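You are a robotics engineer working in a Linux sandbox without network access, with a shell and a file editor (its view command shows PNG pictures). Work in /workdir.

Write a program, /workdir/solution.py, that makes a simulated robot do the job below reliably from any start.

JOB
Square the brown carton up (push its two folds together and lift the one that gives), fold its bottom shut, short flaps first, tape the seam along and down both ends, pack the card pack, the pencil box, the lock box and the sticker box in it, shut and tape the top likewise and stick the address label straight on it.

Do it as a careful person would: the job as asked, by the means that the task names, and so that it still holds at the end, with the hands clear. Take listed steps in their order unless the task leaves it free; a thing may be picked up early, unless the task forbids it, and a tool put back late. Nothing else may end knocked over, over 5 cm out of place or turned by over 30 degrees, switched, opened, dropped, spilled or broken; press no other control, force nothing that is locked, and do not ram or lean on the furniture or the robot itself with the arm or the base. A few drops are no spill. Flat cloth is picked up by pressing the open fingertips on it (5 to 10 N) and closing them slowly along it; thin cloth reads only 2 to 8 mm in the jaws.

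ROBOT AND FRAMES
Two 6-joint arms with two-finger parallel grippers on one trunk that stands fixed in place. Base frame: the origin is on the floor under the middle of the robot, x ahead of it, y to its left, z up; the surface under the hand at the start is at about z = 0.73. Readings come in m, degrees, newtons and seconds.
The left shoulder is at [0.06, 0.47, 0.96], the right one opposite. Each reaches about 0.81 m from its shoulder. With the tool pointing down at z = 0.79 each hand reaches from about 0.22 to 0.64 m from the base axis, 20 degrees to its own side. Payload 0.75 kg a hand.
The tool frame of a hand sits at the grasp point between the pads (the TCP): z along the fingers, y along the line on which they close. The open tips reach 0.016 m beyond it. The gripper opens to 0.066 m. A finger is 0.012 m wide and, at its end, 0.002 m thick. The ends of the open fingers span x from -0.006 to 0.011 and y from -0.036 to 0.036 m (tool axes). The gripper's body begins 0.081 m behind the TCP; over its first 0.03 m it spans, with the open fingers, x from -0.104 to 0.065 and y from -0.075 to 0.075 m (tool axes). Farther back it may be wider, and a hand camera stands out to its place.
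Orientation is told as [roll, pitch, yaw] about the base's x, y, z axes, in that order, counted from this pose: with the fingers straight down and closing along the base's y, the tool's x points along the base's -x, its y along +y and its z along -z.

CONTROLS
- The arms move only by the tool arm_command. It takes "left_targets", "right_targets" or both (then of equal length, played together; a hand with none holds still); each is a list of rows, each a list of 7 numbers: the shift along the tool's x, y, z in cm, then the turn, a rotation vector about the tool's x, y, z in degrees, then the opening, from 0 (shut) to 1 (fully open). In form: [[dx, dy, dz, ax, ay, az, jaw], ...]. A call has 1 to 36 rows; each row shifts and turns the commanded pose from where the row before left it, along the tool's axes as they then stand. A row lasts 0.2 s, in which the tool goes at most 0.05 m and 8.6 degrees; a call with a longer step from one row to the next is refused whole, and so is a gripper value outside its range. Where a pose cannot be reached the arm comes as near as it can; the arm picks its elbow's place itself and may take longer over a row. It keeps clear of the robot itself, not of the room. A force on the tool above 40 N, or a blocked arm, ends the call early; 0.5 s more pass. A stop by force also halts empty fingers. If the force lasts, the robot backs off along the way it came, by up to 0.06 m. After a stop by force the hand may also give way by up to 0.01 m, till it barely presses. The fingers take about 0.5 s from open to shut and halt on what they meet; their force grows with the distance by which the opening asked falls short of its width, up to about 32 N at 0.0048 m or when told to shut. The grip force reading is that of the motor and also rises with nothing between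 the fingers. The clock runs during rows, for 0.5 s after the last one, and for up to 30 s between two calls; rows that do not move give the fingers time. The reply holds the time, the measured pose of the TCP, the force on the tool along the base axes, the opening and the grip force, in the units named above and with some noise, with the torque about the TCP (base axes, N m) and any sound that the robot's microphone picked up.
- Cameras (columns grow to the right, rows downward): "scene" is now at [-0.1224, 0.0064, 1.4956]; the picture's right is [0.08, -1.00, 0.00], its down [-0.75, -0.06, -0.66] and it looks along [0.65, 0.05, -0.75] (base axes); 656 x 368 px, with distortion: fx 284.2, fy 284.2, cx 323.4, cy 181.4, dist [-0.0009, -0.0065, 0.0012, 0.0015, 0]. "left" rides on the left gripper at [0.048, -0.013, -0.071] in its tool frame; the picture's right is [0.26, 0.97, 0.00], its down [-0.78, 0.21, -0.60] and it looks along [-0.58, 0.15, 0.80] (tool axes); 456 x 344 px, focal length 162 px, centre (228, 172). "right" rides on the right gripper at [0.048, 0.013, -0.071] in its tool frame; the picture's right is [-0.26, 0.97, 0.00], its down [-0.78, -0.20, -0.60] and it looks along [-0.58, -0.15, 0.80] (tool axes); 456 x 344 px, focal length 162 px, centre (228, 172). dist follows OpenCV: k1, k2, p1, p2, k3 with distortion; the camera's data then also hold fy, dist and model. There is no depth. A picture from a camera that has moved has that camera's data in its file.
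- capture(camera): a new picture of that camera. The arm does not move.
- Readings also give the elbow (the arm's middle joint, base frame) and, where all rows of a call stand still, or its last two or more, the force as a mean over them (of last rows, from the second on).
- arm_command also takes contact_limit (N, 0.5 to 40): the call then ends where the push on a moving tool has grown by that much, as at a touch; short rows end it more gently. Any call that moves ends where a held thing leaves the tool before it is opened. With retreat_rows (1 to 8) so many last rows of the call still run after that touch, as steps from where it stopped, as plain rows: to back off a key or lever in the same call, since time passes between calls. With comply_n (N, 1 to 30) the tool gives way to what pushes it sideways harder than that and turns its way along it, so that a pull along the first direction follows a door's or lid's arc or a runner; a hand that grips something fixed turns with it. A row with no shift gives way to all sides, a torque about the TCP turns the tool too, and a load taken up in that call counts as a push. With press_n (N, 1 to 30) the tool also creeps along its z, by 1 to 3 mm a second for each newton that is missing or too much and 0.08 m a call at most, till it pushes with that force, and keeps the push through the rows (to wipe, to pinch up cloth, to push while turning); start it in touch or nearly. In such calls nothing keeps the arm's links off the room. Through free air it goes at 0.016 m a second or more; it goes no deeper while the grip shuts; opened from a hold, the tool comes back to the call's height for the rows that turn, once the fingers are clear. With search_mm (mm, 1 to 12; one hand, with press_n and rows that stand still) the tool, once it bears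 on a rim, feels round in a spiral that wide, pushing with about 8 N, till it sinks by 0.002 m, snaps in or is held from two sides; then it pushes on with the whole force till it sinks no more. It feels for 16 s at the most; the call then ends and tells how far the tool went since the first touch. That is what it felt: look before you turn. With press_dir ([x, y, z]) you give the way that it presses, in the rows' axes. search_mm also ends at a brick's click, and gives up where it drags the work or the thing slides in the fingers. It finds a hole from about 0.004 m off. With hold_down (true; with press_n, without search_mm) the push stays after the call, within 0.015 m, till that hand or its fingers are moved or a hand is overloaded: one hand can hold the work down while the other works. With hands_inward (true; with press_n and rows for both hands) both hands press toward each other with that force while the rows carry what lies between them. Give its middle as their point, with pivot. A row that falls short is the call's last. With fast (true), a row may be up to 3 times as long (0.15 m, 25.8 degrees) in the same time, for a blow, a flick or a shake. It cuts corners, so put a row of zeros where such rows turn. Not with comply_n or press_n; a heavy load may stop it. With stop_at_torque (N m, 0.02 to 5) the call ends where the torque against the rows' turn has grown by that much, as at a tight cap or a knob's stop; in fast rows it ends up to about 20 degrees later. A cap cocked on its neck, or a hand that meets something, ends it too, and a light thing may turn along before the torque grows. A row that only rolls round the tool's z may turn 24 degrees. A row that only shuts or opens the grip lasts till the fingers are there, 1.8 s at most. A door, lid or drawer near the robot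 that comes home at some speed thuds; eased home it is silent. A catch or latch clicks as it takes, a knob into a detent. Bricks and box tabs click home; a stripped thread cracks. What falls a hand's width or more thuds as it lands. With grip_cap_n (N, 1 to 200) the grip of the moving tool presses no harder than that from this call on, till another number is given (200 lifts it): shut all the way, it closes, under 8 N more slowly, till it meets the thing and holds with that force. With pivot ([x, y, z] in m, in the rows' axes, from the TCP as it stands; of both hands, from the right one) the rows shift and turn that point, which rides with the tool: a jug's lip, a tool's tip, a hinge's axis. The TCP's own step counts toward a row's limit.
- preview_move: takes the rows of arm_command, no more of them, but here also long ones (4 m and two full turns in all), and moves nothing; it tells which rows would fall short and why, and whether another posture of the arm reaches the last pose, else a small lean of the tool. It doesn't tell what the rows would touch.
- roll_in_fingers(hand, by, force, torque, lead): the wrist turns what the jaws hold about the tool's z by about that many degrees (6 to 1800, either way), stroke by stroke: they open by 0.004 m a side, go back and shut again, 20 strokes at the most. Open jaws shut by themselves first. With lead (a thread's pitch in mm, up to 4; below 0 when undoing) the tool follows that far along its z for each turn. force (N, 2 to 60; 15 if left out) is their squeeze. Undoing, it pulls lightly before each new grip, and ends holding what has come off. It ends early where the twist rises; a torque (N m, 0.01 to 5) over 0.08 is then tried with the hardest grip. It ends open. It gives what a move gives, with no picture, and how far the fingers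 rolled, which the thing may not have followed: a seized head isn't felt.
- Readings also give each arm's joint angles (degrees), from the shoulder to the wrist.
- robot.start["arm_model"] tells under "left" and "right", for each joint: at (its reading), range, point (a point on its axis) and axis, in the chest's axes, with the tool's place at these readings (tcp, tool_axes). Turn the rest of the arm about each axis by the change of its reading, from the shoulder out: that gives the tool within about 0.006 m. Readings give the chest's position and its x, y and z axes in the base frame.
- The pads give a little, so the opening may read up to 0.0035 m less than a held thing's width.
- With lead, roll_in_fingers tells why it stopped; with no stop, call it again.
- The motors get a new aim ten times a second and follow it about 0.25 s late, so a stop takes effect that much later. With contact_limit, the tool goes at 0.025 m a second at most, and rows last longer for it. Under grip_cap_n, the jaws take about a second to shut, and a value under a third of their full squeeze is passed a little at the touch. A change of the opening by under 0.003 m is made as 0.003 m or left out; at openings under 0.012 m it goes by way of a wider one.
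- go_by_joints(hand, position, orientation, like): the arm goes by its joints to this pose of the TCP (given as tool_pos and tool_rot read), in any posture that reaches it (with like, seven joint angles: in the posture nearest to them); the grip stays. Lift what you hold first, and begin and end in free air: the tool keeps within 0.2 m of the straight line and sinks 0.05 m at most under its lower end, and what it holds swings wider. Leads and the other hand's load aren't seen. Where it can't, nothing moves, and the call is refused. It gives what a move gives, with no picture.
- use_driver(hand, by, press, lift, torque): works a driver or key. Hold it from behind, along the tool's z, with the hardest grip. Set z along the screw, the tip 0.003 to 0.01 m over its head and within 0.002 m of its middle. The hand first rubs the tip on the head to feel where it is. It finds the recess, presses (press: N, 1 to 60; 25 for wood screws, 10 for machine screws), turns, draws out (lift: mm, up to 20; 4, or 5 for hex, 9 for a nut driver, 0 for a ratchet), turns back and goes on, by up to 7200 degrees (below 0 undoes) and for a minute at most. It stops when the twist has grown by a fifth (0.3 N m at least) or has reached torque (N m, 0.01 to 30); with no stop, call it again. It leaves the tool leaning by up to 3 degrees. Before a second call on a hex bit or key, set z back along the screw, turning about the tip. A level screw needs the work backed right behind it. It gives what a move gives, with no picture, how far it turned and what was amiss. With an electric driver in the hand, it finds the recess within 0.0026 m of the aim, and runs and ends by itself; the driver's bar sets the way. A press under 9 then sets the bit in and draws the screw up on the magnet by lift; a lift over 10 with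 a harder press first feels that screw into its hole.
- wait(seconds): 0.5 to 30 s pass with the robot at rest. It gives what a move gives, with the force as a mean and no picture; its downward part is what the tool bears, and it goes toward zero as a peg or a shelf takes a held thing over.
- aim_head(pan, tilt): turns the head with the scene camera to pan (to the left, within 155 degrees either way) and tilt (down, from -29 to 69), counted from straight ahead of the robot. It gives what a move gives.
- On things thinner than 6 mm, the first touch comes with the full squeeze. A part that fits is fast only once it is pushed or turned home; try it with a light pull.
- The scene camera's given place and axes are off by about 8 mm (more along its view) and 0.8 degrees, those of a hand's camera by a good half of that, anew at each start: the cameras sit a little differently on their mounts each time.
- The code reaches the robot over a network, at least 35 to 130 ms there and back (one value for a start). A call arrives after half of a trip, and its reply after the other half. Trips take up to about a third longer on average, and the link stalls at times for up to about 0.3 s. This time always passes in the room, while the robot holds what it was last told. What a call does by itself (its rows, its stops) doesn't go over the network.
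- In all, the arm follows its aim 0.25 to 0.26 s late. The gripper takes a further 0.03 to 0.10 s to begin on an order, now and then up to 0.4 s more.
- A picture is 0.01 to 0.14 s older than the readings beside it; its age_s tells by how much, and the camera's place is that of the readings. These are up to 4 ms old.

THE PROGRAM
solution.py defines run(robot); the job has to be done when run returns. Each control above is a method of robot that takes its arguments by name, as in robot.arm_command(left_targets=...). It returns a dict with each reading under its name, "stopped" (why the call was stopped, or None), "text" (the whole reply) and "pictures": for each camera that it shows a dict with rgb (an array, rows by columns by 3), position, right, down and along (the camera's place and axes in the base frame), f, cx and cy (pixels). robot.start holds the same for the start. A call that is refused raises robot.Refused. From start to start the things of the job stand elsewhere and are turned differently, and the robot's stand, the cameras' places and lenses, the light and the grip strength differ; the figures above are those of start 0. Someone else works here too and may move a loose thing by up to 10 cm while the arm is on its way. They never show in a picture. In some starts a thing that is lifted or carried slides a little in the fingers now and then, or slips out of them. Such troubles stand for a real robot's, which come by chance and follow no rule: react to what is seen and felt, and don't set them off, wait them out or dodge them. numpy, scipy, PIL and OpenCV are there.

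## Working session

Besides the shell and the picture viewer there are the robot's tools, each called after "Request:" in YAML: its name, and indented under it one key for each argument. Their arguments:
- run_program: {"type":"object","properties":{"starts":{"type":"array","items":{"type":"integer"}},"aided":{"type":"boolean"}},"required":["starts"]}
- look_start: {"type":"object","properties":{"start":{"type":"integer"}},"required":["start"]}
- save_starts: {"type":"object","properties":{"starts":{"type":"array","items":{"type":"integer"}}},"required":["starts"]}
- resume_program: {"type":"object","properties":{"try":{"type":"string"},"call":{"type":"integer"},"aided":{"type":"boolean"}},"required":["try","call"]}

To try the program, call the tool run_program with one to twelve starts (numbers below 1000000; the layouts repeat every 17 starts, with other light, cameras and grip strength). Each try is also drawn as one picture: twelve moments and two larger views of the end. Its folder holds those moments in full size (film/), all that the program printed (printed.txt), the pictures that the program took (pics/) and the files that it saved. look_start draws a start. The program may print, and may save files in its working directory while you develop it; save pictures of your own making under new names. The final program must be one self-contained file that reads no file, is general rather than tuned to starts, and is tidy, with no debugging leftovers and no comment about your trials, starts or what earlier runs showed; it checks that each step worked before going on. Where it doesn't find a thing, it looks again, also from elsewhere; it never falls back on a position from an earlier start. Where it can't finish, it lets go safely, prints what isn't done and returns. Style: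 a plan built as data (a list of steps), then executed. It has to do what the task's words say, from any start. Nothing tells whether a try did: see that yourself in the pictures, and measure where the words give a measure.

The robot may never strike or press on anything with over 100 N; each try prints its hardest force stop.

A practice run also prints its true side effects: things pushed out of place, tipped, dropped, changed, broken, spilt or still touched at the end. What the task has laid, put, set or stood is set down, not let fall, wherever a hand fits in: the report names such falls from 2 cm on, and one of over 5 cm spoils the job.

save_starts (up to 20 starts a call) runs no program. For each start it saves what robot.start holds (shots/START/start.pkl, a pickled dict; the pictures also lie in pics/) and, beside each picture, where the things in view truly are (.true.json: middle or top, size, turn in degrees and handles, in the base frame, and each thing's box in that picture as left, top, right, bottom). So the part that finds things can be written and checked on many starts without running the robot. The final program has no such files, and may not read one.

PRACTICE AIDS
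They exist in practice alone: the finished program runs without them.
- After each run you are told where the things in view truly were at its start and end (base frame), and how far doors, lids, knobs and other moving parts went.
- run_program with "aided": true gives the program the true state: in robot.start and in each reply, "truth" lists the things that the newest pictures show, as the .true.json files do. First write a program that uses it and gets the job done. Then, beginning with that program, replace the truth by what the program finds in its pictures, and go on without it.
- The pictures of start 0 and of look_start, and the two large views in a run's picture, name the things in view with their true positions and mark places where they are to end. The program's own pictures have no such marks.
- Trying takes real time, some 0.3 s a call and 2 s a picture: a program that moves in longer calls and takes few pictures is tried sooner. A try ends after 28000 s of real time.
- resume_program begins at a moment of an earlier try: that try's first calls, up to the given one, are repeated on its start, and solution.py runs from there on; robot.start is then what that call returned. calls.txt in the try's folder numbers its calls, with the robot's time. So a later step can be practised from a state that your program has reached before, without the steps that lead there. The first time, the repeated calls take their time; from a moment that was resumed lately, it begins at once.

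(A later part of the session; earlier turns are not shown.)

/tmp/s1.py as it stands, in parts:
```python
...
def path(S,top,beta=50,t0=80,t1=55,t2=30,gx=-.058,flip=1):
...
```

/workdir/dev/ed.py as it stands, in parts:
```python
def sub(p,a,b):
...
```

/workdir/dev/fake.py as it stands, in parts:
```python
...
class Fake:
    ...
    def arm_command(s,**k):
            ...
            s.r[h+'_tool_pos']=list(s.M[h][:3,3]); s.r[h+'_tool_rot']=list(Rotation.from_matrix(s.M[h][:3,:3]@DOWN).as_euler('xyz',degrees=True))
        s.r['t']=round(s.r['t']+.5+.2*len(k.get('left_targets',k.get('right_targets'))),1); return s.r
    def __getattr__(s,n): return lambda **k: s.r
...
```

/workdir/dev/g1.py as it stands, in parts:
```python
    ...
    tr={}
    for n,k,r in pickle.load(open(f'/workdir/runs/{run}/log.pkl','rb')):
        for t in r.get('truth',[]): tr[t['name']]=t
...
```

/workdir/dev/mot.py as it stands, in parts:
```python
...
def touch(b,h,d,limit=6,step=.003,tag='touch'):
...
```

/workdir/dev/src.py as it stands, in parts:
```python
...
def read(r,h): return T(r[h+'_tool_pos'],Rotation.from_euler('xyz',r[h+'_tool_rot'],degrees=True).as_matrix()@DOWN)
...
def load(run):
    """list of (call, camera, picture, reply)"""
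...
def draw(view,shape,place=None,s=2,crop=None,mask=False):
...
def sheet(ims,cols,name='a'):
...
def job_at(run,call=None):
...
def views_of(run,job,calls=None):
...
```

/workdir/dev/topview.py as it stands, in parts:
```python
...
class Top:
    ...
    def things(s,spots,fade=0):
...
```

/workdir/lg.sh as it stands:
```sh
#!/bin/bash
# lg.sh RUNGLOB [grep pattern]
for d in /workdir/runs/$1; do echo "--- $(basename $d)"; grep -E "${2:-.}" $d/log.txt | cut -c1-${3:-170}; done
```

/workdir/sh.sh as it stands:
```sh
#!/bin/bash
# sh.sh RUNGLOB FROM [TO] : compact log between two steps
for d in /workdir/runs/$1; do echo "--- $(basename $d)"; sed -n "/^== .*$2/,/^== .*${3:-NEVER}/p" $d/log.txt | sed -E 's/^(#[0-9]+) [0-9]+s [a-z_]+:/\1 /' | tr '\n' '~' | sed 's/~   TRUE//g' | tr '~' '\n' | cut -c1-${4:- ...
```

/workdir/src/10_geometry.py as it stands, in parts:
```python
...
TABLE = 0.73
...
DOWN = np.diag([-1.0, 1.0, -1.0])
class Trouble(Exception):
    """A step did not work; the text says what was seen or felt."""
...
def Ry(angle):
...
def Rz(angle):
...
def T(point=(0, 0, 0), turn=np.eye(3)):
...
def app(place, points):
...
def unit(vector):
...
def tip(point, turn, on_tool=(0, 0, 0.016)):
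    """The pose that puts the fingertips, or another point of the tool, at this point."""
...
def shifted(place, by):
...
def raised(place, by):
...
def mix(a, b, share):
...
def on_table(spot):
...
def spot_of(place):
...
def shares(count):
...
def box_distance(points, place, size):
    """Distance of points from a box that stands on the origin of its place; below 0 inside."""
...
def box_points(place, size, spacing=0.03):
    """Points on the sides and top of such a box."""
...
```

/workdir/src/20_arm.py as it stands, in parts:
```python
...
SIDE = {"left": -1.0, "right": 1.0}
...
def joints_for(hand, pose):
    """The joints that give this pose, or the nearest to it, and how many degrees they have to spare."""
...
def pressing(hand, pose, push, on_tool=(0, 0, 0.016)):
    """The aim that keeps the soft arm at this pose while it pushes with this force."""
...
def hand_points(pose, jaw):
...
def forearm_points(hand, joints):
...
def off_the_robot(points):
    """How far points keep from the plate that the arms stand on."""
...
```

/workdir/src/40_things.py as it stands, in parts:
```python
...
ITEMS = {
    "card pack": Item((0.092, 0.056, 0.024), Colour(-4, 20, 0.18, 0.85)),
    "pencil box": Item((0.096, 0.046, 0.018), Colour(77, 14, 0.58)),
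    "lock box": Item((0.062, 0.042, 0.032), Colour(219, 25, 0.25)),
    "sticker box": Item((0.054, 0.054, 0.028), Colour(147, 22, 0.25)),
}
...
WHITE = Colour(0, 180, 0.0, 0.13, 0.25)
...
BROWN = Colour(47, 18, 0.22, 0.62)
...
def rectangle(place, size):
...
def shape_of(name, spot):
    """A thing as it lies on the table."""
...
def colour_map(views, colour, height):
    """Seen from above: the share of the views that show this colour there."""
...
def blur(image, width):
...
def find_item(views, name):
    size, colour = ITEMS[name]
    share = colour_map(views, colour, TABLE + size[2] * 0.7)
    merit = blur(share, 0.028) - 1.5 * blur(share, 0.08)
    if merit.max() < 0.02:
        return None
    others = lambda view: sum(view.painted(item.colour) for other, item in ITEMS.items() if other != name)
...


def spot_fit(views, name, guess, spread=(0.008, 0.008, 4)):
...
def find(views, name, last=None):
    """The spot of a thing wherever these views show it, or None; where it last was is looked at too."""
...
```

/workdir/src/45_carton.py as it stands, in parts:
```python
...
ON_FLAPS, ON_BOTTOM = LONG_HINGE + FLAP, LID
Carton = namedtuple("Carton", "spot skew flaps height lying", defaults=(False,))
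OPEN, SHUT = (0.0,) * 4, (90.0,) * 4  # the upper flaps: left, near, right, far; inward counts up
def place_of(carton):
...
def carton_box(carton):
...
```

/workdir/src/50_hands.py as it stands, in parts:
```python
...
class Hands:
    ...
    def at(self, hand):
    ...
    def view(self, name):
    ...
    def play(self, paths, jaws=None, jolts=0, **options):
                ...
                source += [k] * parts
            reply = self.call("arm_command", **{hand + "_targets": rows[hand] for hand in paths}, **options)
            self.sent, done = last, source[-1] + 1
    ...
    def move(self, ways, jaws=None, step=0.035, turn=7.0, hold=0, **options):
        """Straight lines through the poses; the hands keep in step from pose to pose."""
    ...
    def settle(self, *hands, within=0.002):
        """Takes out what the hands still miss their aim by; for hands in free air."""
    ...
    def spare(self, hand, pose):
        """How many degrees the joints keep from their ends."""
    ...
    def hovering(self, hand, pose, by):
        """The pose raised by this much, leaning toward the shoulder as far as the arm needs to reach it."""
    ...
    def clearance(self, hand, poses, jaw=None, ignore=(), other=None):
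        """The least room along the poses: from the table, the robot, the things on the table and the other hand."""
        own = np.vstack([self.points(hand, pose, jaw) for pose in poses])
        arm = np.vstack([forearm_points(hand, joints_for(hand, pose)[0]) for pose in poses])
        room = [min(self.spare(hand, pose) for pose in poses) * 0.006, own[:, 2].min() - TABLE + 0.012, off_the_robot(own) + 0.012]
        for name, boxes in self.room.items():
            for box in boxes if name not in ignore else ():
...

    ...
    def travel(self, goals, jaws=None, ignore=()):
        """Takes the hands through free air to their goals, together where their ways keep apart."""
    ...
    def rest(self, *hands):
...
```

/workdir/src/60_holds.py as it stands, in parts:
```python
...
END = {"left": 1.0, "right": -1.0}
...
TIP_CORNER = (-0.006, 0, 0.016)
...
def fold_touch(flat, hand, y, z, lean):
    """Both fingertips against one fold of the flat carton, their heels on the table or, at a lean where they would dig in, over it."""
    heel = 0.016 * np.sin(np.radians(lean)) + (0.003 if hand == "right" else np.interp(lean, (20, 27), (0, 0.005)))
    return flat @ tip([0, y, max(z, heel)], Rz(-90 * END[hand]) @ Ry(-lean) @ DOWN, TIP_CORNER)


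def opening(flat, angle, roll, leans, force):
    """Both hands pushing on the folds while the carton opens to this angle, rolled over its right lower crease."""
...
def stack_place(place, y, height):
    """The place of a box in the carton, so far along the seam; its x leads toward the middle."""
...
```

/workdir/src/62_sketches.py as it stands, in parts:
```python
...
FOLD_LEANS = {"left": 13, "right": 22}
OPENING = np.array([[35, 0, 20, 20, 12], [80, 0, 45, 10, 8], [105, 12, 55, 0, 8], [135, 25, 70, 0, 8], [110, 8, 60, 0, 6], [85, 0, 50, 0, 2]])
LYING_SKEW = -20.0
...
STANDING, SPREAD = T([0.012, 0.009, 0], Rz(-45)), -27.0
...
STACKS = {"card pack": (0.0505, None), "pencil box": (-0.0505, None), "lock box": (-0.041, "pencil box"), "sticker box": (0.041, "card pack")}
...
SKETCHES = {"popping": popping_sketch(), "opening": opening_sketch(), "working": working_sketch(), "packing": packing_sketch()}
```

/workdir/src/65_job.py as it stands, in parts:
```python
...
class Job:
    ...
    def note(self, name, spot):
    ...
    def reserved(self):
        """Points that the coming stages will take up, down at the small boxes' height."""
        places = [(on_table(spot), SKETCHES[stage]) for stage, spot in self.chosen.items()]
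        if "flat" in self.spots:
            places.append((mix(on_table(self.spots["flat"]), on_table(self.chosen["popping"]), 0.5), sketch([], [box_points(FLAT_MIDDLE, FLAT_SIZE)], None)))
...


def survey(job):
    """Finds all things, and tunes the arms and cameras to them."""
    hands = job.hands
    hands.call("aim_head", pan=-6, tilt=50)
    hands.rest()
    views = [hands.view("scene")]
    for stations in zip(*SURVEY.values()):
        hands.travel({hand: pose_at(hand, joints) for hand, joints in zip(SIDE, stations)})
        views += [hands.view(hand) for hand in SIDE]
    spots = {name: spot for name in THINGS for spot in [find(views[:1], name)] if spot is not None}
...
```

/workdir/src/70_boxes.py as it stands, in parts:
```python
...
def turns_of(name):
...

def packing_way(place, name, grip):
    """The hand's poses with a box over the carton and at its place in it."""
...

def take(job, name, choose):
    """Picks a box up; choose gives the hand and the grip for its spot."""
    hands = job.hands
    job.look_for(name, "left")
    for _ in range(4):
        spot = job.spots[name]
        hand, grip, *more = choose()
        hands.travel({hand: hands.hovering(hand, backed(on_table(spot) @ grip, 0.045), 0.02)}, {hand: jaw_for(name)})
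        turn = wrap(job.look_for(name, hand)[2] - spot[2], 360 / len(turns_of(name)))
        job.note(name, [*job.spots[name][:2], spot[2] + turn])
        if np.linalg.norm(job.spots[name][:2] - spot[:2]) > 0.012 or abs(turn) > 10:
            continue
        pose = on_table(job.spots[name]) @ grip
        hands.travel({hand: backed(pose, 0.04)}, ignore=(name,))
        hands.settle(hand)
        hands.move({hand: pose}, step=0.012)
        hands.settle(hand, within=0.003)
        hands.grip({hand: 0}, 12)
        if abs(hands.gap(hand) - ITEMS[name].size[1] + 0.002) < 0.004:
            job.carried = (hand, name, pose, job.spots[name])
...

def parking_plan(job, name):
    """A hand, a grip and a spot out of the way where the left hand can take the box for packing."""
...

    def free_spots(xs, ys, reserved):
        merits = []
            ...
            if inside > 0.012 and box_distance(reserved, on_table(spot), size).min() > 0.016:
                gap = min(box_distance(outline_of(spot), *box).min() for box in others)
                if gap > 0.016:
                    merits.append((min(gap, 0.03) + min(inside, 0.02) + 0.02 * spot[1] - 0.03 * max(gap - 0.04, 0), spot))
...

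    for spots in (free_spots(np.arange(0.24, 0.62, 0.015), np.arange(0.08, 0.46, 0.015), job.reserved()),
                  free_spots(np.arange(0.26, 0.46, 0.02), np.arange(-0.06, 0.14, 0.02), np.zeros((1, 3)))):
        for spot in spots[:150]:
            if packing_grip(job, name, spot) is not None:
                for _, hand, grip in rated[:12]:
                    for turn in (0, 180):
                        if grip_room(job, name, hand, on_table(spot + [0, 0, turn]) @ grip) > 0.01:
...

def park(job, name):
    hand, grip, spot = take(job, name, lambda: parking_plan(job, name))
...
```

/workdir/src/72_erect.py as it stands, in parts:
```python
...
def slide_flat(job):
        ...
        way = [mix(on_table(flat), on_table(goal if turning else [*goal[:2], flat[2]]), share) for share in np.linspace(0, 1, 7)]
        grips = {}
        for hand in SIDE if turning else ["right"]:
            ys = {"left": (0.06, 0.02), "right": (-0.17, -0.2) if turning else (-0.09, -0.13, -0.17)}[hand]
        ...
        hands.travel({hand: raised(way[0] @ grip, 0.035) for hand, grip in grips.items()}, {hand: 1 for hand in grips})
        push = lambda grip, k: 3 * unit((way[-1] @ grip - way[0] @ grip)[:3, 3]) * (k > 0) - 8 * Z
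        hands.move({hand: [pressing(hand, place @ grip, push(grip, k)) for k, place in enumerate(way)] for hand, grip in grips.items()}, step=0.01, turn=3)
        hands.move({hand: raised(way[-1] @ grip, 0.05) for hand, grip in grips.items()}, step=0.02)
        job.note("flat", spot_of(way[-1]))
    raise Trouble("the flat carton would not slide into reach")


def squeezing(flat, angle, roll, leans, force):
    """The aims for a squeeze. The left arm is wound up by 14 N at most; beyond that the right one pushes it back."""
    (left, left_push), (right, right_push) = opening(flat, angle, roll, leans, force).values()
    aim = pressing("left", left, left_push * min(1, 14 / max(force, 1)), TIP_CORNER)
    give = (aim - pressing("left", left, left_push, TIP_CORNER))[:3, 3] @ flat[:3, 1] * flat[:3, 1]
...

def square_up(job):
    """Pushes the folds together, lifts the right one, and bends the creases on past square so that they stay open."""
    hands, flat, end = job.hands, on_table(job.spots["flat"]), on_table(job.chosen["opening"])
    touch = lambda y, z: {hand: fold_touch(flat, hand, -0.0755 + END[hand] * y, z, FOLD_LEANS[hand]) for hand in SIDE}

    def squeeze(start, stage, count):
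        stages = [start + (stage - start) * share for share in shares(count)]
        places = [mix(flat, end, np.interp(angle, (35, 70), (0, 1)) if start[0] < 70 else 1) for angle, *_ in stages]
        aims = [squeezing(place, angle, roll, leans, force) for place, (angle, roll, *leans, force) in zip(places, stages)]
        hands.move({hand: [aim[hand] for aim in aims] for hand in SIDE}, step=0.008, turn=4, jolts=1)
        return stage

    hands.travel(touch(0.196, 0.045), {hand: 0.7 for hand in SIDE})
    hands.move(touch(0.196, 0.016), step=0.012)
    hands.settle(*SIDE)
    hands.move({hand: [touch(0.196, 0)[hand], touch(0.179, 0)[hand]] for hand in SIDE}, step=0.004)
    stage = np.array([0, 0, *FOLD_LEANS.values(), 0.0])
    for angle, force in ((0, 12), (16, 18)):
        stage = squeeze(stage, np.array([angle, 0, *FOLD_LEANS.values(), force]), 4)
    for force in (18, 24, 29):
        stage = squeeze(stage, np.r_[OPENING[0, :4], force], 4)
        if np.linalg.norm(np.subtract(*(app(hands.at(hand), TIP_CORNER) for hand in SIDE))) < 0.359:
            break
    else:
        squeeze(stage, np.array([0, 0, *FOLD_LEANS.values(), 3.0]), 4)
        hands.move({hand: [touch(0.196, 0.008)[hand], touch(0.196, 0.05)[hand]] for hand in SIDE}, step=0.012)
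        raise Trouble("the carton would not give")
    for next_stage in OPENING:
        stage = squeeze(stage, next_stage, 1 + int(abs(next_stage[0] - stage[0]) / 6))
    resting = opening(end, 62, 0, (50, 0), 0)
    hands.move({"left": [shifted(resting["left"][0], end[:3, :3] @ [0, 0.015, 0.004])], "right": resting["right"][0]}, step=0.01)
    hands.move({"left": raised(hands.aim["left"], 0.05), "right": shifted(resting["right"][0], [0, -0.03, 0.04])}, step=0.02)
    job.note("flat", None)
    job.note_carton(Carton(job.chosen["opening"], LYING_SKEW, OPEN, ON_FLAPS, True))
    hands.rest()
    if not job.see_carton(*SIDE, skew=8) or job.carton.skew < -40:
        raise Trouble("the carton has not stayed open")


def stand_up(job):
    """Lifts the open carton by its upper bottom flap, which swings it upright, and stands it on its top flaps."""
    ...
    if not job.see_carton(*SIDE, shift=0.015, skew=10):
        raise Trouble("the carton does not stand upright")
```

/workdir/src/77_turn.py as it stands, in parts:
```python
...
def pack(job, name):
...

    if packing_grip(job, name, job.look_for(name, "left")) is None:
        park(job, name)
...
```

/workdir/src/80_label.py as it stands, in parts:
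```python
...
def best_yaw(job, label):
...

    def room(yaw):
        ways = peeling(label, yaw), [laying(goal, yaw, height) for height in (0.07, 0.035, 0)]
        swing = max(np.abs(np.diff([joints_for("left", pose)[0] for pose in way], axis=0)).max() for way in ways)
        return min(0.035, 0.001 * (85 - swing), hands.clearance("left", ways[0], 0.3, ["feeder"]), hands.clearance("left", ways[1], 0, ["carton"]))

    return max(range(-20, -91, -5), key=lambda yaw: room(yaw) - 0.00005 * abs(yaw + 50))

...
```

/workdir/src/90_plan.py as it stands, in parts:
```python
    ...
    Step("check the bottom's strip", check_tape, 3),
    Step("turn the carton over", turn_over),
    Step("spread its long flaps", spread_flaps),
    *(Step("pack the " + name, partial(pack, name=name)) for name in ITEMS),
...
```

```bash
cd /workdir && ./lg.sh '111_start3[45]' 'STOP|SHORT' 330; ./sh.sh 111_start34 'bring the flat' 'square' 200 | head -14;  python3 - <<'E'
import sys; sys.path.insert(0,'/workdir/dev')
from src import *
for run in sorted(glob.glob('/workdir/runs/111_*')):
    run=os.path.basename(run); m=pickle.load(open(f'/workdir/runs/{run}/marks.pkl','rb'))
    c=[int(l.split()[1]) for l in open(f'/workdir/runs/{run}/log.txt') if l.startswith('==') and 'square' in l][0]
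    job=job_at(run,c); tr=[r for i,cam,p,r in load(run) if i<=c and cam=='scene'][-1]['truth']
    t=[x for x in tr if x['name']=='brown carton inside'][0]
    true=np.array([*(np.array(t['top'])+Rz(t['yaw']+90)@[.04,0,0])[:2],t['yaw']+90])
    print(run,job.spots['flat'],(job.spots['flat']-true)*[1000,1000,1],job.chosen['opening'],{k:round(float(v),3) for k,v in job.room_at(SKETCHES['popping'],job.spots['flat']).items() if v<.02})
E
```

```text
--- 111_start34
   SHORT left hand ou row 24 (row 24: the arm would meet the robot's body; short by 0.01 m and 2.0 degrees)
--- 111_start35
   STOP stopped in row 15 (right hand): the arm was blocked (hand on something outside); the commanded pose is now the
   STOP stopped in row 3 (right hand): the arm was blocked (hand on something outside); the commanded pose is now the 
--- 111_start34
== 38 [3] bring the flat carton into reach
#42 travel l 413,73,792 e -1,-0,0 F 1,-0,2 g 66.1 | r 314,-150,789 e -2,-1,-3 F 3,4,-2 g 66.1 | 
   SHORT left hand ou row 24 (row 24: the arm would meet the robot's body; short by 0.01 m and 2.0 degrees)
Trouble in the step 'bring the flat carton into reach': the left arm fell short of its aim at trouble LW=2
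#45 move l 272,31,756 e -1,-0,0 F 5,-0,9 g 66.1 | r 331,-208,760 e -1,2,0 F 2,4,3 g 66.1 | 
#46 move l 253,32,801 e -19,1,-16 F 0,0,-4 g 66.1 | r 331,-208,818 e 1,0,-2 F -0,0,-4 g 66.1 | 
#47 travel l 339,352,990 e -8,-8,-4 F 4,-3,1 g 66.1 | 
#49 travel r 341,-361,994 e -6,-1,-0 F 5,1,0 g 66.1 |  recovered LW=2
== 50 [3] bring the flat carton into reach
== 53 [4] square the carton up
111_start34 [ 0.344 -0.034 -2.118] [-4.868 -0.778  0.882] [ 0.45 -0.16  0.  ] {'feeder': 0.015}
111_start35 [ 0.424 -0.14  15.844] [-6.46  -2.689  1.844] [ 0.45 -0.14  0.  ] {}
111_start36 [ 0.327 -0.108  4.525] [ 2.768  0.165 -0.475] [ 0.43 -0.14  0.  ] {}
111_start37 [  0.361  -0.141 -16.75 ] [ 1.214 -0.485  0.25 ] [ 0.41 -0.1  10.  ] {'reach': 0.016, 'robot': 0.017}
111_start39 [ 0.383 -0.161  0.035] [ 2.055 -2.146  0.035] [ 0.45 -0.14  0.  ] {'gun': 0.018, 'reach': 0.019}
111_start40 [  0.427  -0.109 -11.856] [1.268 1.792 0.144] [ 0.45 -0.12 10.  ] {'pencil box': -0.004}
111_start41 [ 0.355 -0.173  0.351] [ 2.813 -3.77   0.351] [ 0.43 -0.1  10.  ] {}
111_start42 [ 0.468 -0.088  0.196] [ 6.717 -5.596 -0.804] [ 0.45 -0.14  0.  ] {'gun': 0.011}
111_start43 [  0.397  -0.121 -19.822] [-2.724  3.063  0.178] [ 0.41 -0.1   0.  ] {'feeder': 0.014, 'reach': 0.018}
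111_start44 [ 0.341 -0.059 18.785] [ 2.671 -1.698 -0.215] [ 0.45 -0.12 10.  ] {}
111_start45 [ 0.343 -0.005  0.796] [ 3.367 -1.423 -0.204] [ 0.45 -0.12  0.  ] {}
111_start46 [ 0.313 -0.097  0.086] [-5.829 -8.449  0.086] [ 0.43 -0.1  10.  ] {}
```

```bash
cd /workdir && python3 - <<'E'
import sys; sys.path.insert(0,'/workdir/dev')
from src import *
ims=[]
for run,lo,hi in (('111_start35',64,66),('111_start35',84,88),('111_start40',48,50)):
    job=job_at(run,hi)
    for v in views_of(run,job,range(lo,hi+1))[-3:]:
        if v.name!='right': ims.append(draw(v,shape_of('flat',job.spots['flat']),s=1.5,crop=(150,80,480,330) if v.name=='scene' else (60,40,390,290)))
sheet(ims,3)
E
```

```text
(no output)
```

View /workdir/v/a.png

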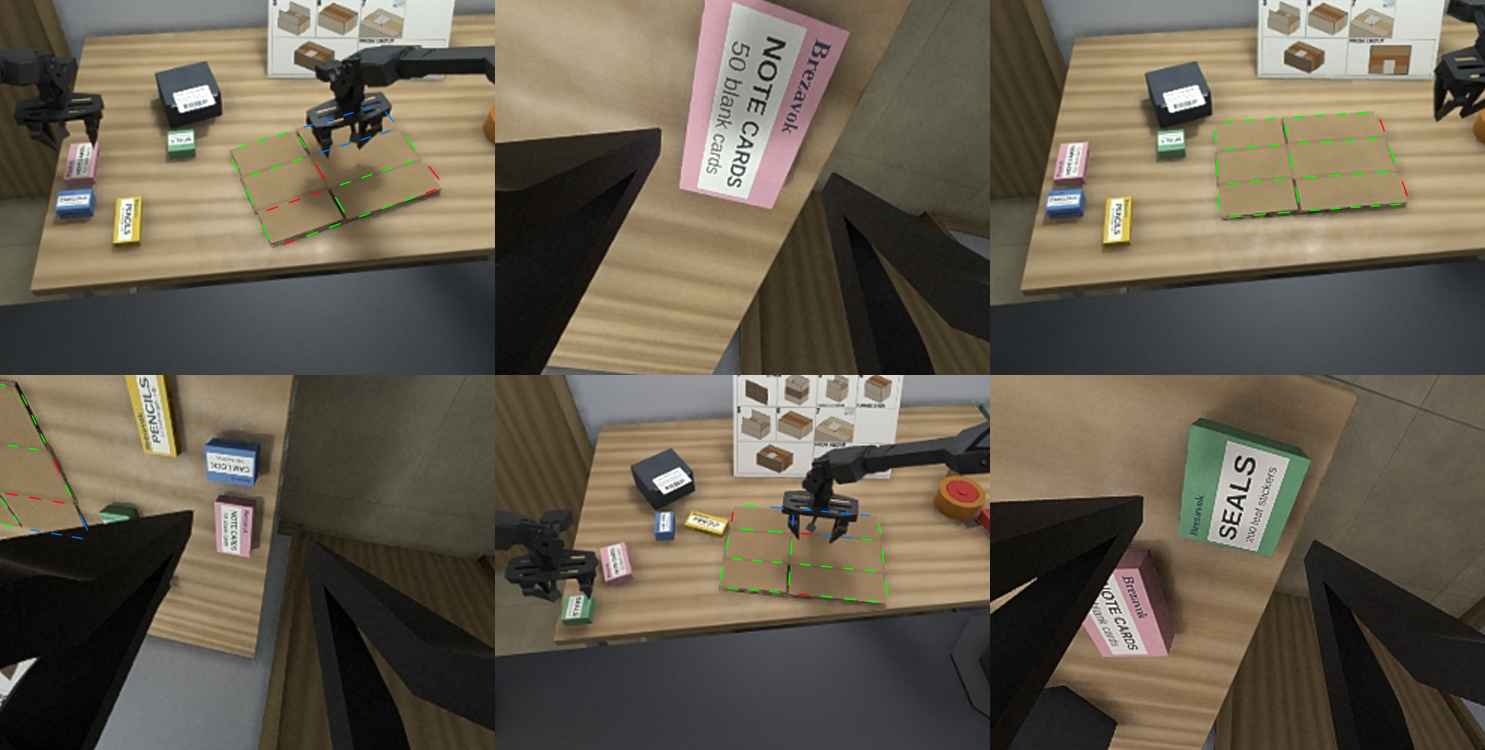

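```bash
cd /workdir && cat > dev/t15.py <<'E'
import sys; sys.path.insert(0,'/workdir/dev')
from src import *
import re
for run in sorted(glob.glob('/workdir/runs/'+sys.argv[1])):
    run=os.path.basename(run); lines=open(f'/workdir/runs/{run}/log.txt').read().split('\n')
    L=[x for x in pickle.load(open(f'/workdir/runs/{run}/log.pkl','rb')) if x[0]!='joints']
    for c in [int(l.split()[1]) for l in lines if l.startswith('==') and 'square' in l]:
        job=job_at(run,c); h=job.hands; o=[]
        for n,k,r in L[c:c+14]:
            if n=='arm_command' and 'left_targets' in k and 'right_targets' in k:
                h.reading=r; d=np.subtract(*(app(h.at(x),TIP_CORNER) for x in SIDE))
                if np.linalg.norm(d)<.385: o.append(f"{np.linalg.norm(d)*1000:.0f}/{-d[2]*1000:.0f}/{-r['right_ft_force'][1]:.0f}")
        print(run[-7:],*o[:9])
E
python3 dev/t15.py '111_*'; python3 dev/t15.py '106_*'
```

```text
start34 360/5/2 355/5/10 352/36/19 338/86/14 340/83/1 273/136/5 227/117/5 149/63/6 207/118/-4
start35 356/-2/1 353/1/8 353/31/16 353/77/20 353/78/10 355/134/0 355/137/-1 355/136/-1
start35 365/6/1 354/6/9 281/32/1 275/77/-0 296/77/-1 253/133/3 204/108/4 127/57/4 193/108/-4
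start36 358/2/1 356/3/8 353/33/16 342/84/16 341/84/5 267/138/5 210/108/5 149/59/11 198/108/-2
start37 358/3/1 355/3/8 352/34/17 338/85/19 339/82/4 267/137/6 216/108/7 149/60/11
start39 358/2/1 350/4/8 349/34/15 337/83/15 337/83/5 258/138/5 208/108/5 148/59/11 193/106/-4
start40 362/-9/0 314/-8/0 288/29/1 276/76/0 294/75/-1 249/127/3 205/109/5 130/57/5 196/111/-6
start40 358/3/1 354/5/10 352/36/21 339/87/18 340/83/4 268/142/5 210/108/6 148/60/12 197/111/-5
start41 357/1/2 351/3/7 349/34/16 337/84/15 336/85/4 259/136/5 207/104/6 145/57/11 194/107/-4
start42 359/6/2 357/7/11 355/36/18 342/87/17 343/85/7 273/143/5 217/116/5 151/64/11 202/117/-3
start43 359/4/2 354/3/10 351/37/19 338/86/20 339/83/3 265/140/5 216/111/6 147/61/10 199/115/-5
start44 364/5/-0 352/3/7 350/32/13 338/83/14 338/83/5 264/137/5 212/109/5 145/61/9 197/113/-5
start45 360/6/2 357/7/10 355/38/18 343/90/16 345/86/4 271/143/5 213/113/5 153/65/11 200/115/-3
start46 364/3/1 355/3/6 352/34/16 339/82/16 340/81/2 264/137/6 211/107/5 151/58/11 199/113/-5
_start0 362/4/1 354/6/10 351/37/18 338/85/19 339/83/3 274/140/5 213/113/4 147/60/10 195/112/-3
_start1 373/-0/3 354/-0/10 354/25/17 354/68/22 354/71/12 356/128/0 357/130/-0 356/129/0
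_start1 366/2/1 356/3/8 353/33/18 339/83/18 340/82/6 270/139/4 212/111/4 148/59/10 199/114/-4
start14 373/3/11 354/5/7 351/34/16 339/85/16 340/84/6 271/141/6 214/114/5 148/60/9 198/114/-3
_start2 359/4/2 356/5/10 353/37/17 341/84/18 342/84/6 268/141/4 215/113/5 148/62/9 201/116/-4
_start5 361/6/2 354/6/8 309/31/1 298/77/1 315/79/0 251/130/3 204/107/4 125/54/4 194/110/-4
_start5 363/3/1 354/1/9 351/33/15 339/83/16 339/83/4 268/141/5 215/114/5 150/65/10 199/113/-4
_start7 364/5/0 351/4/6 348/34/15 337/84/16 336/84/3 264/138/5 214/109/7 148/60/9 199/111/-6
```

```bash
cd /workdir && python3 - <<'E'
exec(open('/workdir/dev/ed.py').read())
# item search
sub('src/40_things.py','''    share = colour_map(views, colour, TABLE + size[2] * 0.7)
    merit = blur(share, 0.028) - 1.5 * blur(share, 0.08)
    if merit.max() < 0.02:
''','''    share, white, wood = (colour_map(views, paint, TABLE + size[2] * 0.7) for paint in (colour, WHITE, BROWN))
    merit = (blur(share, 0.028) - 1.5 * blur(share, 0.08)) * (0.3 + blur(white, 0.02)) * (0.3 + blur(wood, 0.08))
    if merit.max() < 0.008:
''')
# continuity in clearance
sub('src/50_hands.py','''        arm = np.vstack([forearm_points(hand, joints_for(hand, pose)[0]) for pose in poses])
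        room = [min(self.spare(hand, pose) for pose in poses) * 0.006, own[:, 2].min() - TABLE + 0.012, off_the_robot(own) + 0.012]
''','''        joints = [joints_for(hand, pose)[0] for pose in poses]
        arm = np.vstack([forearm_points(hand, angles) for angles in joints])
        room = [min(self.spare(hand, pose) for pose in poses) * 0.006, 0.001 * (85 - np.abs(np.diff(joints, axis=0)).max(initial=0)),
                own[:, 2].min() - TABLE + 0.012, off_the_robot(own) + 0.012]
''')
between('src/80_label.py','    def room(yaw):','    return max(range(-20','''    def room(yaw):
        way = [laying(goal, yaw, height) for height in (0.07, 0.035, 0)]
        return min(0.035, hands.clearance("left", peeling(label, yaw), 0.3, ["feeder"]), hands.clearance("left", way, 0, ["carton"]))

''')
# boxes
between('src/70_boxes.py','def packing_way','def take(','''def packing_way(hands, place, name, grip):
    """The left hand's poses with a box over the carton, between its flaps, and at its place in it."""
    y, under = STACKS[name]
    stack = stack_place(place, y, ITEMS[under].size[2] if under else 0)
    inside = stack @ T(turn=Rz(180 - spot_of(grip)[2])) @ grip
    return [hands.hovering("left", shifted(inside, 0.008 * stack[:3, 0]), TABLE + 0.2 - inside[2, 3]), raised(inside, 0.05), inside]


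def packing_grip(job, name, spot):
    """A nearly upright grip of the left hand that leaves the hand's body in the middle of the carton; None if there is none."""
    stands = job.carton and job.carton.height == ON_BOTTOM
    carton = job.carton if stands else Carton(job.chosen["packing"], 0.0, (SPREAD, 0, SPREAD, 0), ON_BOTTOM)
    for pitch in (6, 10, 3, 15, 0):
        along = min(abs(STACKS[name][0]) - 0.0195 - 0.0016 * pitch, 0.02, ITEMS[name].size[0] / 2 - 0.013)
        for grip in (item_grip(turn, pitch, along) for turn in turns_of(name)):
            pose = on_table(spot) @ grip
            if grip_room(job, name, "left", pose) > 0.008 and box_distance(hand_points(pose, 1), *carton_box(carton)).min() > 0.008:
                if min(job.hands.spare("left", pose) for pose in packing_way(job.hands, place_of(carton), name, grip)) > (0 if stands else -4):
                    return grip


''')
between('src/70_boxes.py','def parking_plan','    def free_spots','''def best_grips(job, name, spot):
    """The hands and grips that can take a box from this spot, the roomiest first."""
    grips = [(hand, item_grip(turn, pitch, along), abs(pitch) + 200 * abs(along)) for hand in SIDE for turn in turns_of(name)
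             for pitch in (0, 15, -15, 30, -30, 42, -42) for along in ((0,) if ITEMS[name].size[0] < 0.08 else (0, 0.02, -0.02))]
    rated = [(grip_room(job, name, hand, on_table(spot) @ grip) - 0.00002 * cost, hand, grip) for hand, grip, cost in grips]
    return [(hand, grip) for room, hand, grip in sorted(rated, key=lambda entry: -entry[0]) if room > 0.002]


def gap_round(job, name, spot):
    """How far a box at this spot keeps from the other things."""
    outline = box_points(on_table(spot), ITEMS[name].size, 0.025)
    return min(box_distance(outline, *box).min() for other, boxes in job.hands.room.items() if other != name for box in boxes)


def parking_plan(job, name):
    """A hand, a grip and a spot out of the way where the left hand can take the box for packing."""
    grips, size = best_grips(job, name, job.spots[name]), ITEMS[name].size

''')
sub('src/70_boxes.py','''                gap = min(box_distance(outline_of(spot), *box).min() for box in others)
''','''                gap = gap_round(job, name, spot)
''')
sub('src/70_boxes.py','''    for spots in (free_spots(np.arange(0.24, 0.62, 0.015), np.arange(0.08, 0.46, 0.015), job.reserved()),
                  free_spots(np.arange(0.26, 0.46, 0.02), np.arange(-0.06, 0.14, 0.02), np.zeros((1, 3)))):
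        for spot in spots[:150]:
            if packing_grip(job, name, spot) is not None:
                for _, hand, grip in rated[:12]:
''','''    areas = ((np.arange(0.24, 0.62, 0.015), np.arange(0.08, 0.46, 0.015), job.reserved()),
             (np.arange(0.26, 0.46, 0.02), np.arange(-0.06, 0.14, 0.02), np.zeros((1, 3))))
    for area in areas if grips else ():
        for spot in free_spots(*area)[:150]:
            if packing_grip(job, name, spot) is not None or area is areas[1] and any(hand == "left" for hand, _ in best_grips(job, name, spot)):
                for hand, grip in grips[:12]:
''')
between('src/70_boxes.py','def park(job',None,'''def dragging_plan(job, name):
    """A hand and its poses on top of a box that draw it to a spot nearby from which it can be taken."""
    hands, here, size = job.hands, job.spots[name], ITEMS[name].size
    touches = [(hand, tip([*here[:2], TABLE + size[2]], Rz(turn) @ Ry(pitch) @ DOWN))
               for hand in SIDE for pitch in (0, 15, -15, 30, -30, 40, -40) for turn in range(0, 360, 20)]
    touches = [(hand, pose) for hand, pose in touches if hands.clearance(hand, [raised(pose, -0.005), raised(pose, 0.03)], 0.4, [name]) > 0.012]
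    least = min(gap_round(job, name, here) - 0.002, 0.008)
    for far, angle in itertools.product((0.04, 0.06, 0.09, 0.12), range(0, 360, 30)):
        by = far * Rz(angle)[:, 0]
        free = all(gap_round(job, name, here + by * share) > least for share in shares(4)) and job.on_top(rectangle(on_table(here + by), size)) > 0
        if free and touches and all(best_grips(job, name, here + by * share) for share in (1, 0.7)):
            room = lambda touch: min(0.025, hands.clearance(touch[0], [touch[1], shifted(touch[1], by)], 0.4, [name])) - 0.02 * touch[1][2, 2]
            hand, pose = max(touches, key=room)
            if hands.clearance(hand, [pose, shifted(pose, by)], 0.4, [name]) > 0.012:
                return hand, pose, by
    raise Trouble(f"there is no grip for the {name} and no room to draw it")


def drag(job, name):
    hands = job.hands
    job.look_for(name, "left")
    hand, pose, by = dragging_plan(job, name)
    hands.travel({hand: raised(pose, 0.03)}, {hand: 0.4})
    hands.settle(hand)
    hands.move({hand: [pose, pressing(hand, pose, -7 * Z), pressing(hand, shifted(pose, by), 3 * unit(by) - 7 * Z)]}, step=0.008)
    hands.move({hand: raised(hands.at(hand), 0.04)}, step=0.015)
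    job.note(name, job.spots[name] + by)
    hands.rest(hand)
    job.look_for(name, "left")


def park(job, name):
    if not best_grips(job, name, job.spots[name]):
        drag(job, name)
    if in_the_way(job, name):
        hand, grip, spot = take(job, name, lambda: parking_plan(job, name))
        put_down(job, hand, name, on_table(spot) @ grip, spot)


def parkable(job, name):
    try:
        return bool((parking_plan if best_grips(job, name, job.spots[name]) else dragging_plan)(job, name))
    except Trouble:
        return False


def in_the_way(job, name):
    """2 if a box lies where the carton and the hands will be, 1 if it lies where it cannot be taken for packing, else 0."""
    return 2 if box_distance(job.reserved(), *job.hands.room[name][0]).min() < 0.01 else int(packing_grip(job, name, job.spots[name]) is None)


def make_room(job):
    """Moves the small boxes aside that lie where the carton and the hands will be."""
    job.hands.rest()
    views = [job.hands.view("scene")]
    for name in ITEMS:
        spot = find(views, name)
        if name not in job.spots or spot is not None and np.linalg.norm((spot - job.spots[name])[:2]) > 0.025:
            job.look_for(name, *SIDE)
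    for _ in range(8):
        awkward = sorted(((in_the_way(job, name), job.spots[name][1], name) for name in ITEMS), reverse=True)
        name = next((name for need, _, name in awkward if need and parkable(job, name)), None)
        if name is None:
            break
        park(job, name)
    if any(box_distance(job.reserved(), *job.hands.room[name][0]).min() < 0.001 for name in ITEMS):
        raise Trouble("the small boxes could not be moved out of the way")


''')
between('src/77_turn.py','''    if packing_grip(job, name, job.look_for(name, "left")) is None:''',None,'''    job.look_for(name, "left")
    for _ in range(3):
        if packing_grip(job, name, job.spots[name]) is None:
            park(job, name)
    _, grip = take(job, name, choose)
    hands.travel({"left": packing_way(hands, place_of(job.carton), name, grip)[0]})
    still_holding(job, "left", name)
    job.see_carton("right", shift=0.004, flaps=2)
    above, between, inside = packing_way(hands, place_of(job.carton), name, grip)
    hands.move({"left": above})
    hands.settle("left")
    hands.move({"left": [between, raised(inside, 0.015)]}, step=0.015)
    set_down(job, "left", name, inside)
    hands.move({"left": [between, above]}, step=0.02)

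''')
# erect
sub('src/72_erect.py','''    hands = job.hands
    least = lambda spot''','''    hands = job.hands
    if job.carton:
        if find([hands.view(name) for name in ("scene", *SIDE)], "flat", job.carton.spot) is None:
            return
        job.carton = None
        del hands.room["carton"]
    least = lambda spot''')
between('src/72_erect.py','''        grips = {}
''','''        hands.move({hand: raised(way[-1] @ grip, 0.05)''','''        push = lambda grip, k: 3 * unit((way[-1] @ grip - way[0] @ grip)[:3, 3]) * (k > 0) - 8 * Z
        aims = lambda hand, grip: [pressing(hand, place @ grip, push(grip, k)) for k, place in enumerate(way)]
        grips = {}
        for hand in SIDE if turning else ["right"]:
            ys = {"left": (0.06, 0.02), "right": (-0.17, -0.2) if turning else (-0.09, -0.13, -0.17)}[hand]
            options = [tip([x, y, 0.011], Rz(turn) @ DOWN) for y in ys for x in (0, -0.08, 0.08) for turn in END[hand] * np.arange(0, -181, -45)]
            room = lambda grip: hands.clearance(hand, [raised(way[0] @ grip, 0.035), *(raised(aim, 0.03) for aim in aims(hand, grip))], 1, ["flat"])
            grips[hand] = max(options, key=lambda grip: min(0.03, room(grip)))
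        hands.travel({hand: raised(way[0] @ grip, 0.035) for hand, grip in grips.items()}, {hand: 1 for hand in grips})
        hands.move({hand: aims(hand, grip) for hand, grip in grips.items()}, step=0.01, turn=3, jolts=1)
''')
between('src/72_erect.py','def square_up','def stand_up','''def square_up(job):
    """Pushes the folds together, lifts the right one, and bends the creases on past square so that they stay open."""
    hands, end = job.hands, on_table(job.chosen["opening"])
    spot, gape = (job.carton.spot, job.carton.skew + 90) if job.carton else (job.spots["flat"], 0)
    if gape > 50:
        return
    flat, stage = on_table(spot), np.array([gape, 0, *FOLD_LEANS.values(), 0.0])
    folds = opening(flat, gape, 0, FOLD_LEANS.values(), 0)
    beside = lambda y, z: {hand: shifted(pose, flat[:3, :3] @ [0, END[hand] * y, z]) for hand, (pose, _) in folds.items()}
    span = lambda: np.linalg.norm(np.subtract(*(app(hands.at(hand), TIP_CORNER) for hand in SIDE)))

    def squeeze(start, stage, count):
        stages = [start + (stage - start) * share for share in shares(count)]
        places = [mix(flat, end, np.interp(angle, (35, 70), (0, 1)) if start[0] < 70 else 1) for angle, *_ in stages]
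        aims = [squeezing(place, angle, roll, leans, force) for place, (angle, roll, *leans, force) in zip(places, stages)]
        hands.move({hand: [aim[hand] for aim in aims] for hand in SIDE}, step=0.008, turn=4, jolts=1)
        return stage

    def pop(stage):
        stage = squeeze(stage, np.array([0, 0, *FOLD_LEANS.values(), 12.0]), 4)
        shut = span()
        for push in (np.array([16, 0, *FOLD_LEANS.values(), 18.0]), *(np.r_[OPENING[0, :4], force] for force in (18, 23, 28))):
            stage = squeeze(stage, push, 4)
            if span() < 0.325:
                raise Trouble("the fingers have slipped off the folds")
            if span() < shut - 0.008 and stage[0] > 30:
                return stage
        squeeze(stage, np.array([0, 0, *FOLD_LEANS.values(), 3.0]), 6)
        raise Trouble("the carton would not give")

    hands.travel(beside(0.012, 0.04), {hand: 0.7 for hand in SIDE})
    if not gape and spot_fit([hands.view("scene")], "flat", spot, (0.003, 0.003, 1)).score < 0.45:
        raise Trouble("the carton is not where it was")
    job.note("flat", None)
    job.note_carton(Carton(spot, gape - 88, OPEN, ON_FLAPS, True))
    job.maybe = [job.carton._replace(skew=skew) for skew in (-75, -60, -45, -25)]
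    hands.move(beside(0.012, 0.01), step=0.012)
    hands.settle(*SIDE)
    hands.move({hand: [beside(0.012, 0)[hand], beside(-0.005, 0)[hand]] for hand in SIDE}, step=0.004)
    stage = squeeze(stage, np.r_[stage[:4], 10], 3) if gape else pop(stage)
    for next_stage in OPENING[int(gape > 35):]:
        stage = squeeze(stage, next_stage, 1 + int(abs(next_stage[0] - stage[0]) / 6))
    resting = opening(end, 62, 0, (50, 0), 0)
    hands.move({"left": [shifted(resting["left"][0], end[:3, :3] @ [0, 0.015, 0.004])], "right": resting["right"][0]}, step=0.01)
    hands.move({"left": raised(hands.aim["left"], 0.05), "right": shifted(resting["right"][0], [0, -0.03, 0.04])}, step=0.02)
    job.note_carton(spot=job.chosen["opening"], skew=LYING_SKEW)
    hands.rest()
    if not job.see_carton(*SIDE, skew=8) or job.carton.skew < -40:
        raise Trouble("the carton has not stayed open")


''')
sub('src/72_erect.py','''        raise Trouble("the carton does not stand upright")
''','''        raise Trouble("the carton does not stand upright")
    job.maybe = []
''')
sub('src/60_holds.py','(0.003 if hand == "right"','(0.0015 if hand == "right"')
sub('src/65_job.py','''        places = [(on_table(spot), SKETCHES[stage]) for stage, spot in self.chosen.items()]
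''','''        coming = self.chosen if not self.carton or self.carton.lying else ("working", "packing")
        places = [(on_table(self.chosen[stage]), SKETCHES[stage]) for stage in coming]
''')
sub('src/90_plan.py','''    Step("turn the carton over", turn_over),
''','''    Step("keep the room free", make_room),
    Step("turn the carton over", turn_over),
''')
E
grep -n "def spot_fit" -A6 src/40_things.py; cat src/74_fold.py
```

```text
193:def spot_fit(views, name, guess, spread=(0.008, 0.008, 4)):
194-    return Fit(views, lambda spot: shape_of(name, spot), guess, spread)
195-
196-
197-def find(views, name, last=None):
198-    """The spot of a thing wherever these views show it, or None; where it last was is looked at too."""
199-    if name == "feeder":
# ---------------------------------------------------------------- folding the flaps

SLACK, HOLD_DOWN, TRAPPING, ANCHORED = 0.014, 14.0, 34.0, -15.0
BRACING = {"left": (0.5, HOLD_DOWN), "right": (1.0, 8.0)}  # the share of the other hand's push that a hand meets, and how it presses down


def pinch_flaps(job, *flaps):
    """Takes these flaps between the fingertips: long ones firmly, short ones lightly."""
    hands, carton = job.hands, job.carton
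    holds = {FLAP_HANDS[flap]: flap_pinch(place_of(carton), flap, carton.flaps[flap], carton.skew, firm=1 - flap % 2)[0] for flap in flaps}
    wide = 1 if flaps[0] % 2 else 0.7
    back = 0.066 if flaps == (2,) else 0.035
    hands.travel({hand: hands.hovering(hand, backed(hold, back), 0.02) for hand, hold in holds.items()}, {hand: wide for hand in holds})
    hands.move(holds, step=0.012)
    hands.grip({hand: 0 for hand in holds}, 8 if flaps[0] % 2 else 200)
    if any(hands.gap(hand) < 0.001 for hand in holds):
        hands.grip({hand: wide for hand in holds})
        hands.move({hand: backed(hold, back + 0.015) for hand, hold in holds.items()})
        raise Trouble("a flap is not between the fingers")


def flap_push(flap, angle, way, firm):
    """A loose flap is pushed shut; a firmly pinched one is pressed down, which keeps the carton from sliding."""
    if flap == 0:
        return 8.5 * unit(way * (1 - firm) - 0.5 * Z) * np.interp(angle, (42, 50), (0, 1))
    return (7.5, 4.5)[flap % 2] * way * np.clip(0.3 + angle / 20, 0.3, 1) * (1 - firm) - 8 * (firm == 1) * Z


def swing_flaps(job, goals, firm=(0, 0), braced=None):
    """Turns flaps inward to these angles. Firm tells how the pinch begins and ends; braced is where the other hand holds the carton."""
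    hands, place, paths, jaws, ends = job.hands, place_of(job.carton), {}, {}, {}
    count = 2 + int(max(*(abs(goal - job.carton.flaps[flap]) / 4 for flap, goal in goals.items()), 14 * (firm[0] - firm[1])))
    for flap, goal in goals.items():
        hand = FLAP_HANDS[flap]
        for share in shares(count):
            angle, held = np.interp(share, (0, 1), (job.carton.flaps[flap], goal)), np.interp(share, (0, 1), firm)
            pose, way, jaw = ends[hand] = flap_pinch(place, flap, angle, slack=SLACK * (held < 1), firm=held)
            push = flap_push(flap, angle, way, held)
            paths.setdefault(hand, []).append(pressing(hand, pose, push))
            jaws.setdefault(hand, []).append(jaw * (held < 1))
            if braced is not None:
                against, down = BRACING[OTHER[hand]]
                paths.setdefault(OTHER[hand], []).append(pressing(OTHER[hand], braced, -against * push * [1, 1, 0] - down * Z))
    free = hands.play(paths, jaws, grip_cap_n=200)
    job.note_carton(flaps=tuple(goals.get(flap, angle) for flap, angle in enumerate(job.carton.flaps)))
    if not free or any((pose - hands.at(hand))[:3, 3] @ way > 0.022 for hand, (pose, way, _) in ends.items()):
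        raise Trouble("a flap has jammed")


def hold_down(job, x, y):
    """Lays the left hand's finger on this place of the shut flaps, and presses there."""
    hands, place = job.hands, place_of(job.carton)
    hands.move({"left": [raised(hands.at("left"), 0.024), holding(place, x, y, 0.02), holding(place, x, y)]}, {"left": AJAR}, step=0.012)
    hands.move({"left": pressing("left", holding(place, x, y), -HOLD_DOWN * Z)}, step=0.01)


def turn_by_short_flaps(job, goal):
    """Squares the carton and takes it to a spot, with a hand on each short flap."""
    start = job.carton
    pinch_flaps(job, 1, 3)
    upright = np.array(start.flaps) * [1, 0, 1, 0]
    states = [start._replace(skew=start.skew * (1 - share), flaps=start.flaps + (upright - start.flaps) * share) for share in shares(4)]
    states += [states[-1]._replace(spot=start.spot + (goal - start.spot) * share) for share in shares(10)]
    job.hands.move({FLAP_HANDS[flap]: [flap_pinch(place_of(state), flap, state.flaps[flap], state.skew)[0] for state in states] for flap in (1, 3)},
                   step=0.01, turn=4)
    job.note_carton(states[-1])


def straddle_short_flaps(job):
    """Sets a finger outside each short flap, however far these have sprung up."""
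    hands, (left, _, right, _) = job.hands, job.carton.flaps
    holds = {FLAP_HANDS[flap]: flap_pinch(place_of(job.carton), flap, 15)[0] for flap in (1, 3)}
    hands.travel({hand: hands.hovering(hand, backed(hold, 0.035), 0.02) for hand, hold in holds.items()}, {hand: 1 for hand in holds})
    hands.move(holds, step=0.012)
    job.note_carton(flaps=(left, 15, right, 15))


def fold_short_flaps(job):
    goal = job.chosen["working"]
    if job.creased and job.carton.flaps[0] > TRAPPING:
        return
    if job.creased:
        straddle_short_flaps(job)
    else:
        job.maybe = [job.carton._replace(spot=goal, skew=0.0)]
        turn_by_short_flaps(job, goal)
    job.creased = True
    job.maybe = [job.carton._replace(flaps=flaps) for flaps in ((0, 60, -5, 60), (20, 80, -5, 80), (46, 85, -5, 85), (46, 85, 46, 85))]
    for angle in (30, 102):
        swing_flaps(job, {1: angle, 3: angle})


def trap_short_flaps(job):
    """The right hand keeps both short flaps down until the left long flap is over them, and then holds the carton by the other."""
    hands, place = job.hands, place_of(job.carton)
    near, way, _ = flap_pinch(place, 1, 104, slack=-0.022)
    leaving = [raised(flap_pinch(place, 3, angle, slack=SLACK)[0], up) for angle, up in ((70, 0.015), (40, 0.05))]
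    hands.move({"left": pressing("left", near, 4 * way), "right": [*leaving, toggle(place, 0.045, -0.02, 0.1)]}, {"left": 0}, step=0.02)
    hands.grip({"right": 1})
    hands.move({"right": [pressing("right", toggle(place, 0.045, y, z), -force * Z) for y, z, force in
                          ((-0.02, 0.05, 0), (-0.018, -0.008, 4), (0, -0.014, 6))]}, step=0.008)
    hands.move({"left": raised(backed(near, 0.07), 0.045)}, step=0.02)
    pinch_flaps(job, 0)
    swing_flaps(job, {0: 42}, (1, 1))
    hands.grip({"right": 0.3})
    hands.move({"right": [toggle(place, *way) for way in TOGGLE_OUT]}, step=0.012, turn=5)
    pinch_flaps(job, 2)
    swing_flaps(job, {2: ANCHORED}, (1, 1))
    for angle, firm in ((50, (1, 1)), (62, (1, 0)), (88, (0, 0))):
        swing_flaps(job, {0: angle}, firm, flap_pinch(place, 2, ANCHORED, firm=1)[0])


def touch_long_flaps(job):
    """Sets a fingertip on each of the long flaps that have sprung up."""
    holds = {FLAP_HANDS[flap]: flap_pinch(place_of(job.carton), flap, job.carton.flaps[flap], slack=SLACK) for flap in (0, 2)}
    job.hands.travel({hand: raised(pose, 0.05) for hand, (pose, _, _) in holds.items()}, {hand: jaw for hand, (_, _, jaw) in holds.items()})
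    job.hands.move({hand: pose for hand, (pose, _, _) in holds.items()}, step=0.01)
    swing_flaps(job, {0: 88})


def fold_long_flaps(job):
    """Ends with the left hand holding both long flaps down."""
    hands, place, sprung = job.hands, place_of(job.carton), job.carton.flaps[0] > TRAPPING
    (touch_long_flaps if sprung else trap_short_flaps)(job)
    brace = holding(place, 0.025, 0.086, lean=40)
    hands.move({"left": pressing("left", brace, -HOLD_DOWN * Z)}, {"left": AJAR}, step=0.006)
    if not sprung:
        swing_flaps(job, {2: -5}, (1, 0), brace)
    for angle in (max(30, job.carton.flaps[2]), 88):
        swing_flaps(job, {2: angle}, braced=brace)
    hands.move({"right": pressing("right", straddling(place), -11 * Z)}, {"right": 0.62}, step=0.008, turn=4)
    job.see_carton(flaps=1)
    hold_down(job, -0.018, 0.04)
    hands.move({"right": [straddling(place), raised(straddling(place), 0.06)]}, step=0.015)
    hands.rest("right")
    job.note_carton(flaps=(88, 90, 72, 90))
    if not job.see_carton("right", flaps=(3, 1, 16, 1)) or min(job.carton.flaps[::2]) < 80:
        raise Trouble("the long flaps are not shut")
    job.note_carton(flaps=SHUT)
    job.held_shut = True
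```

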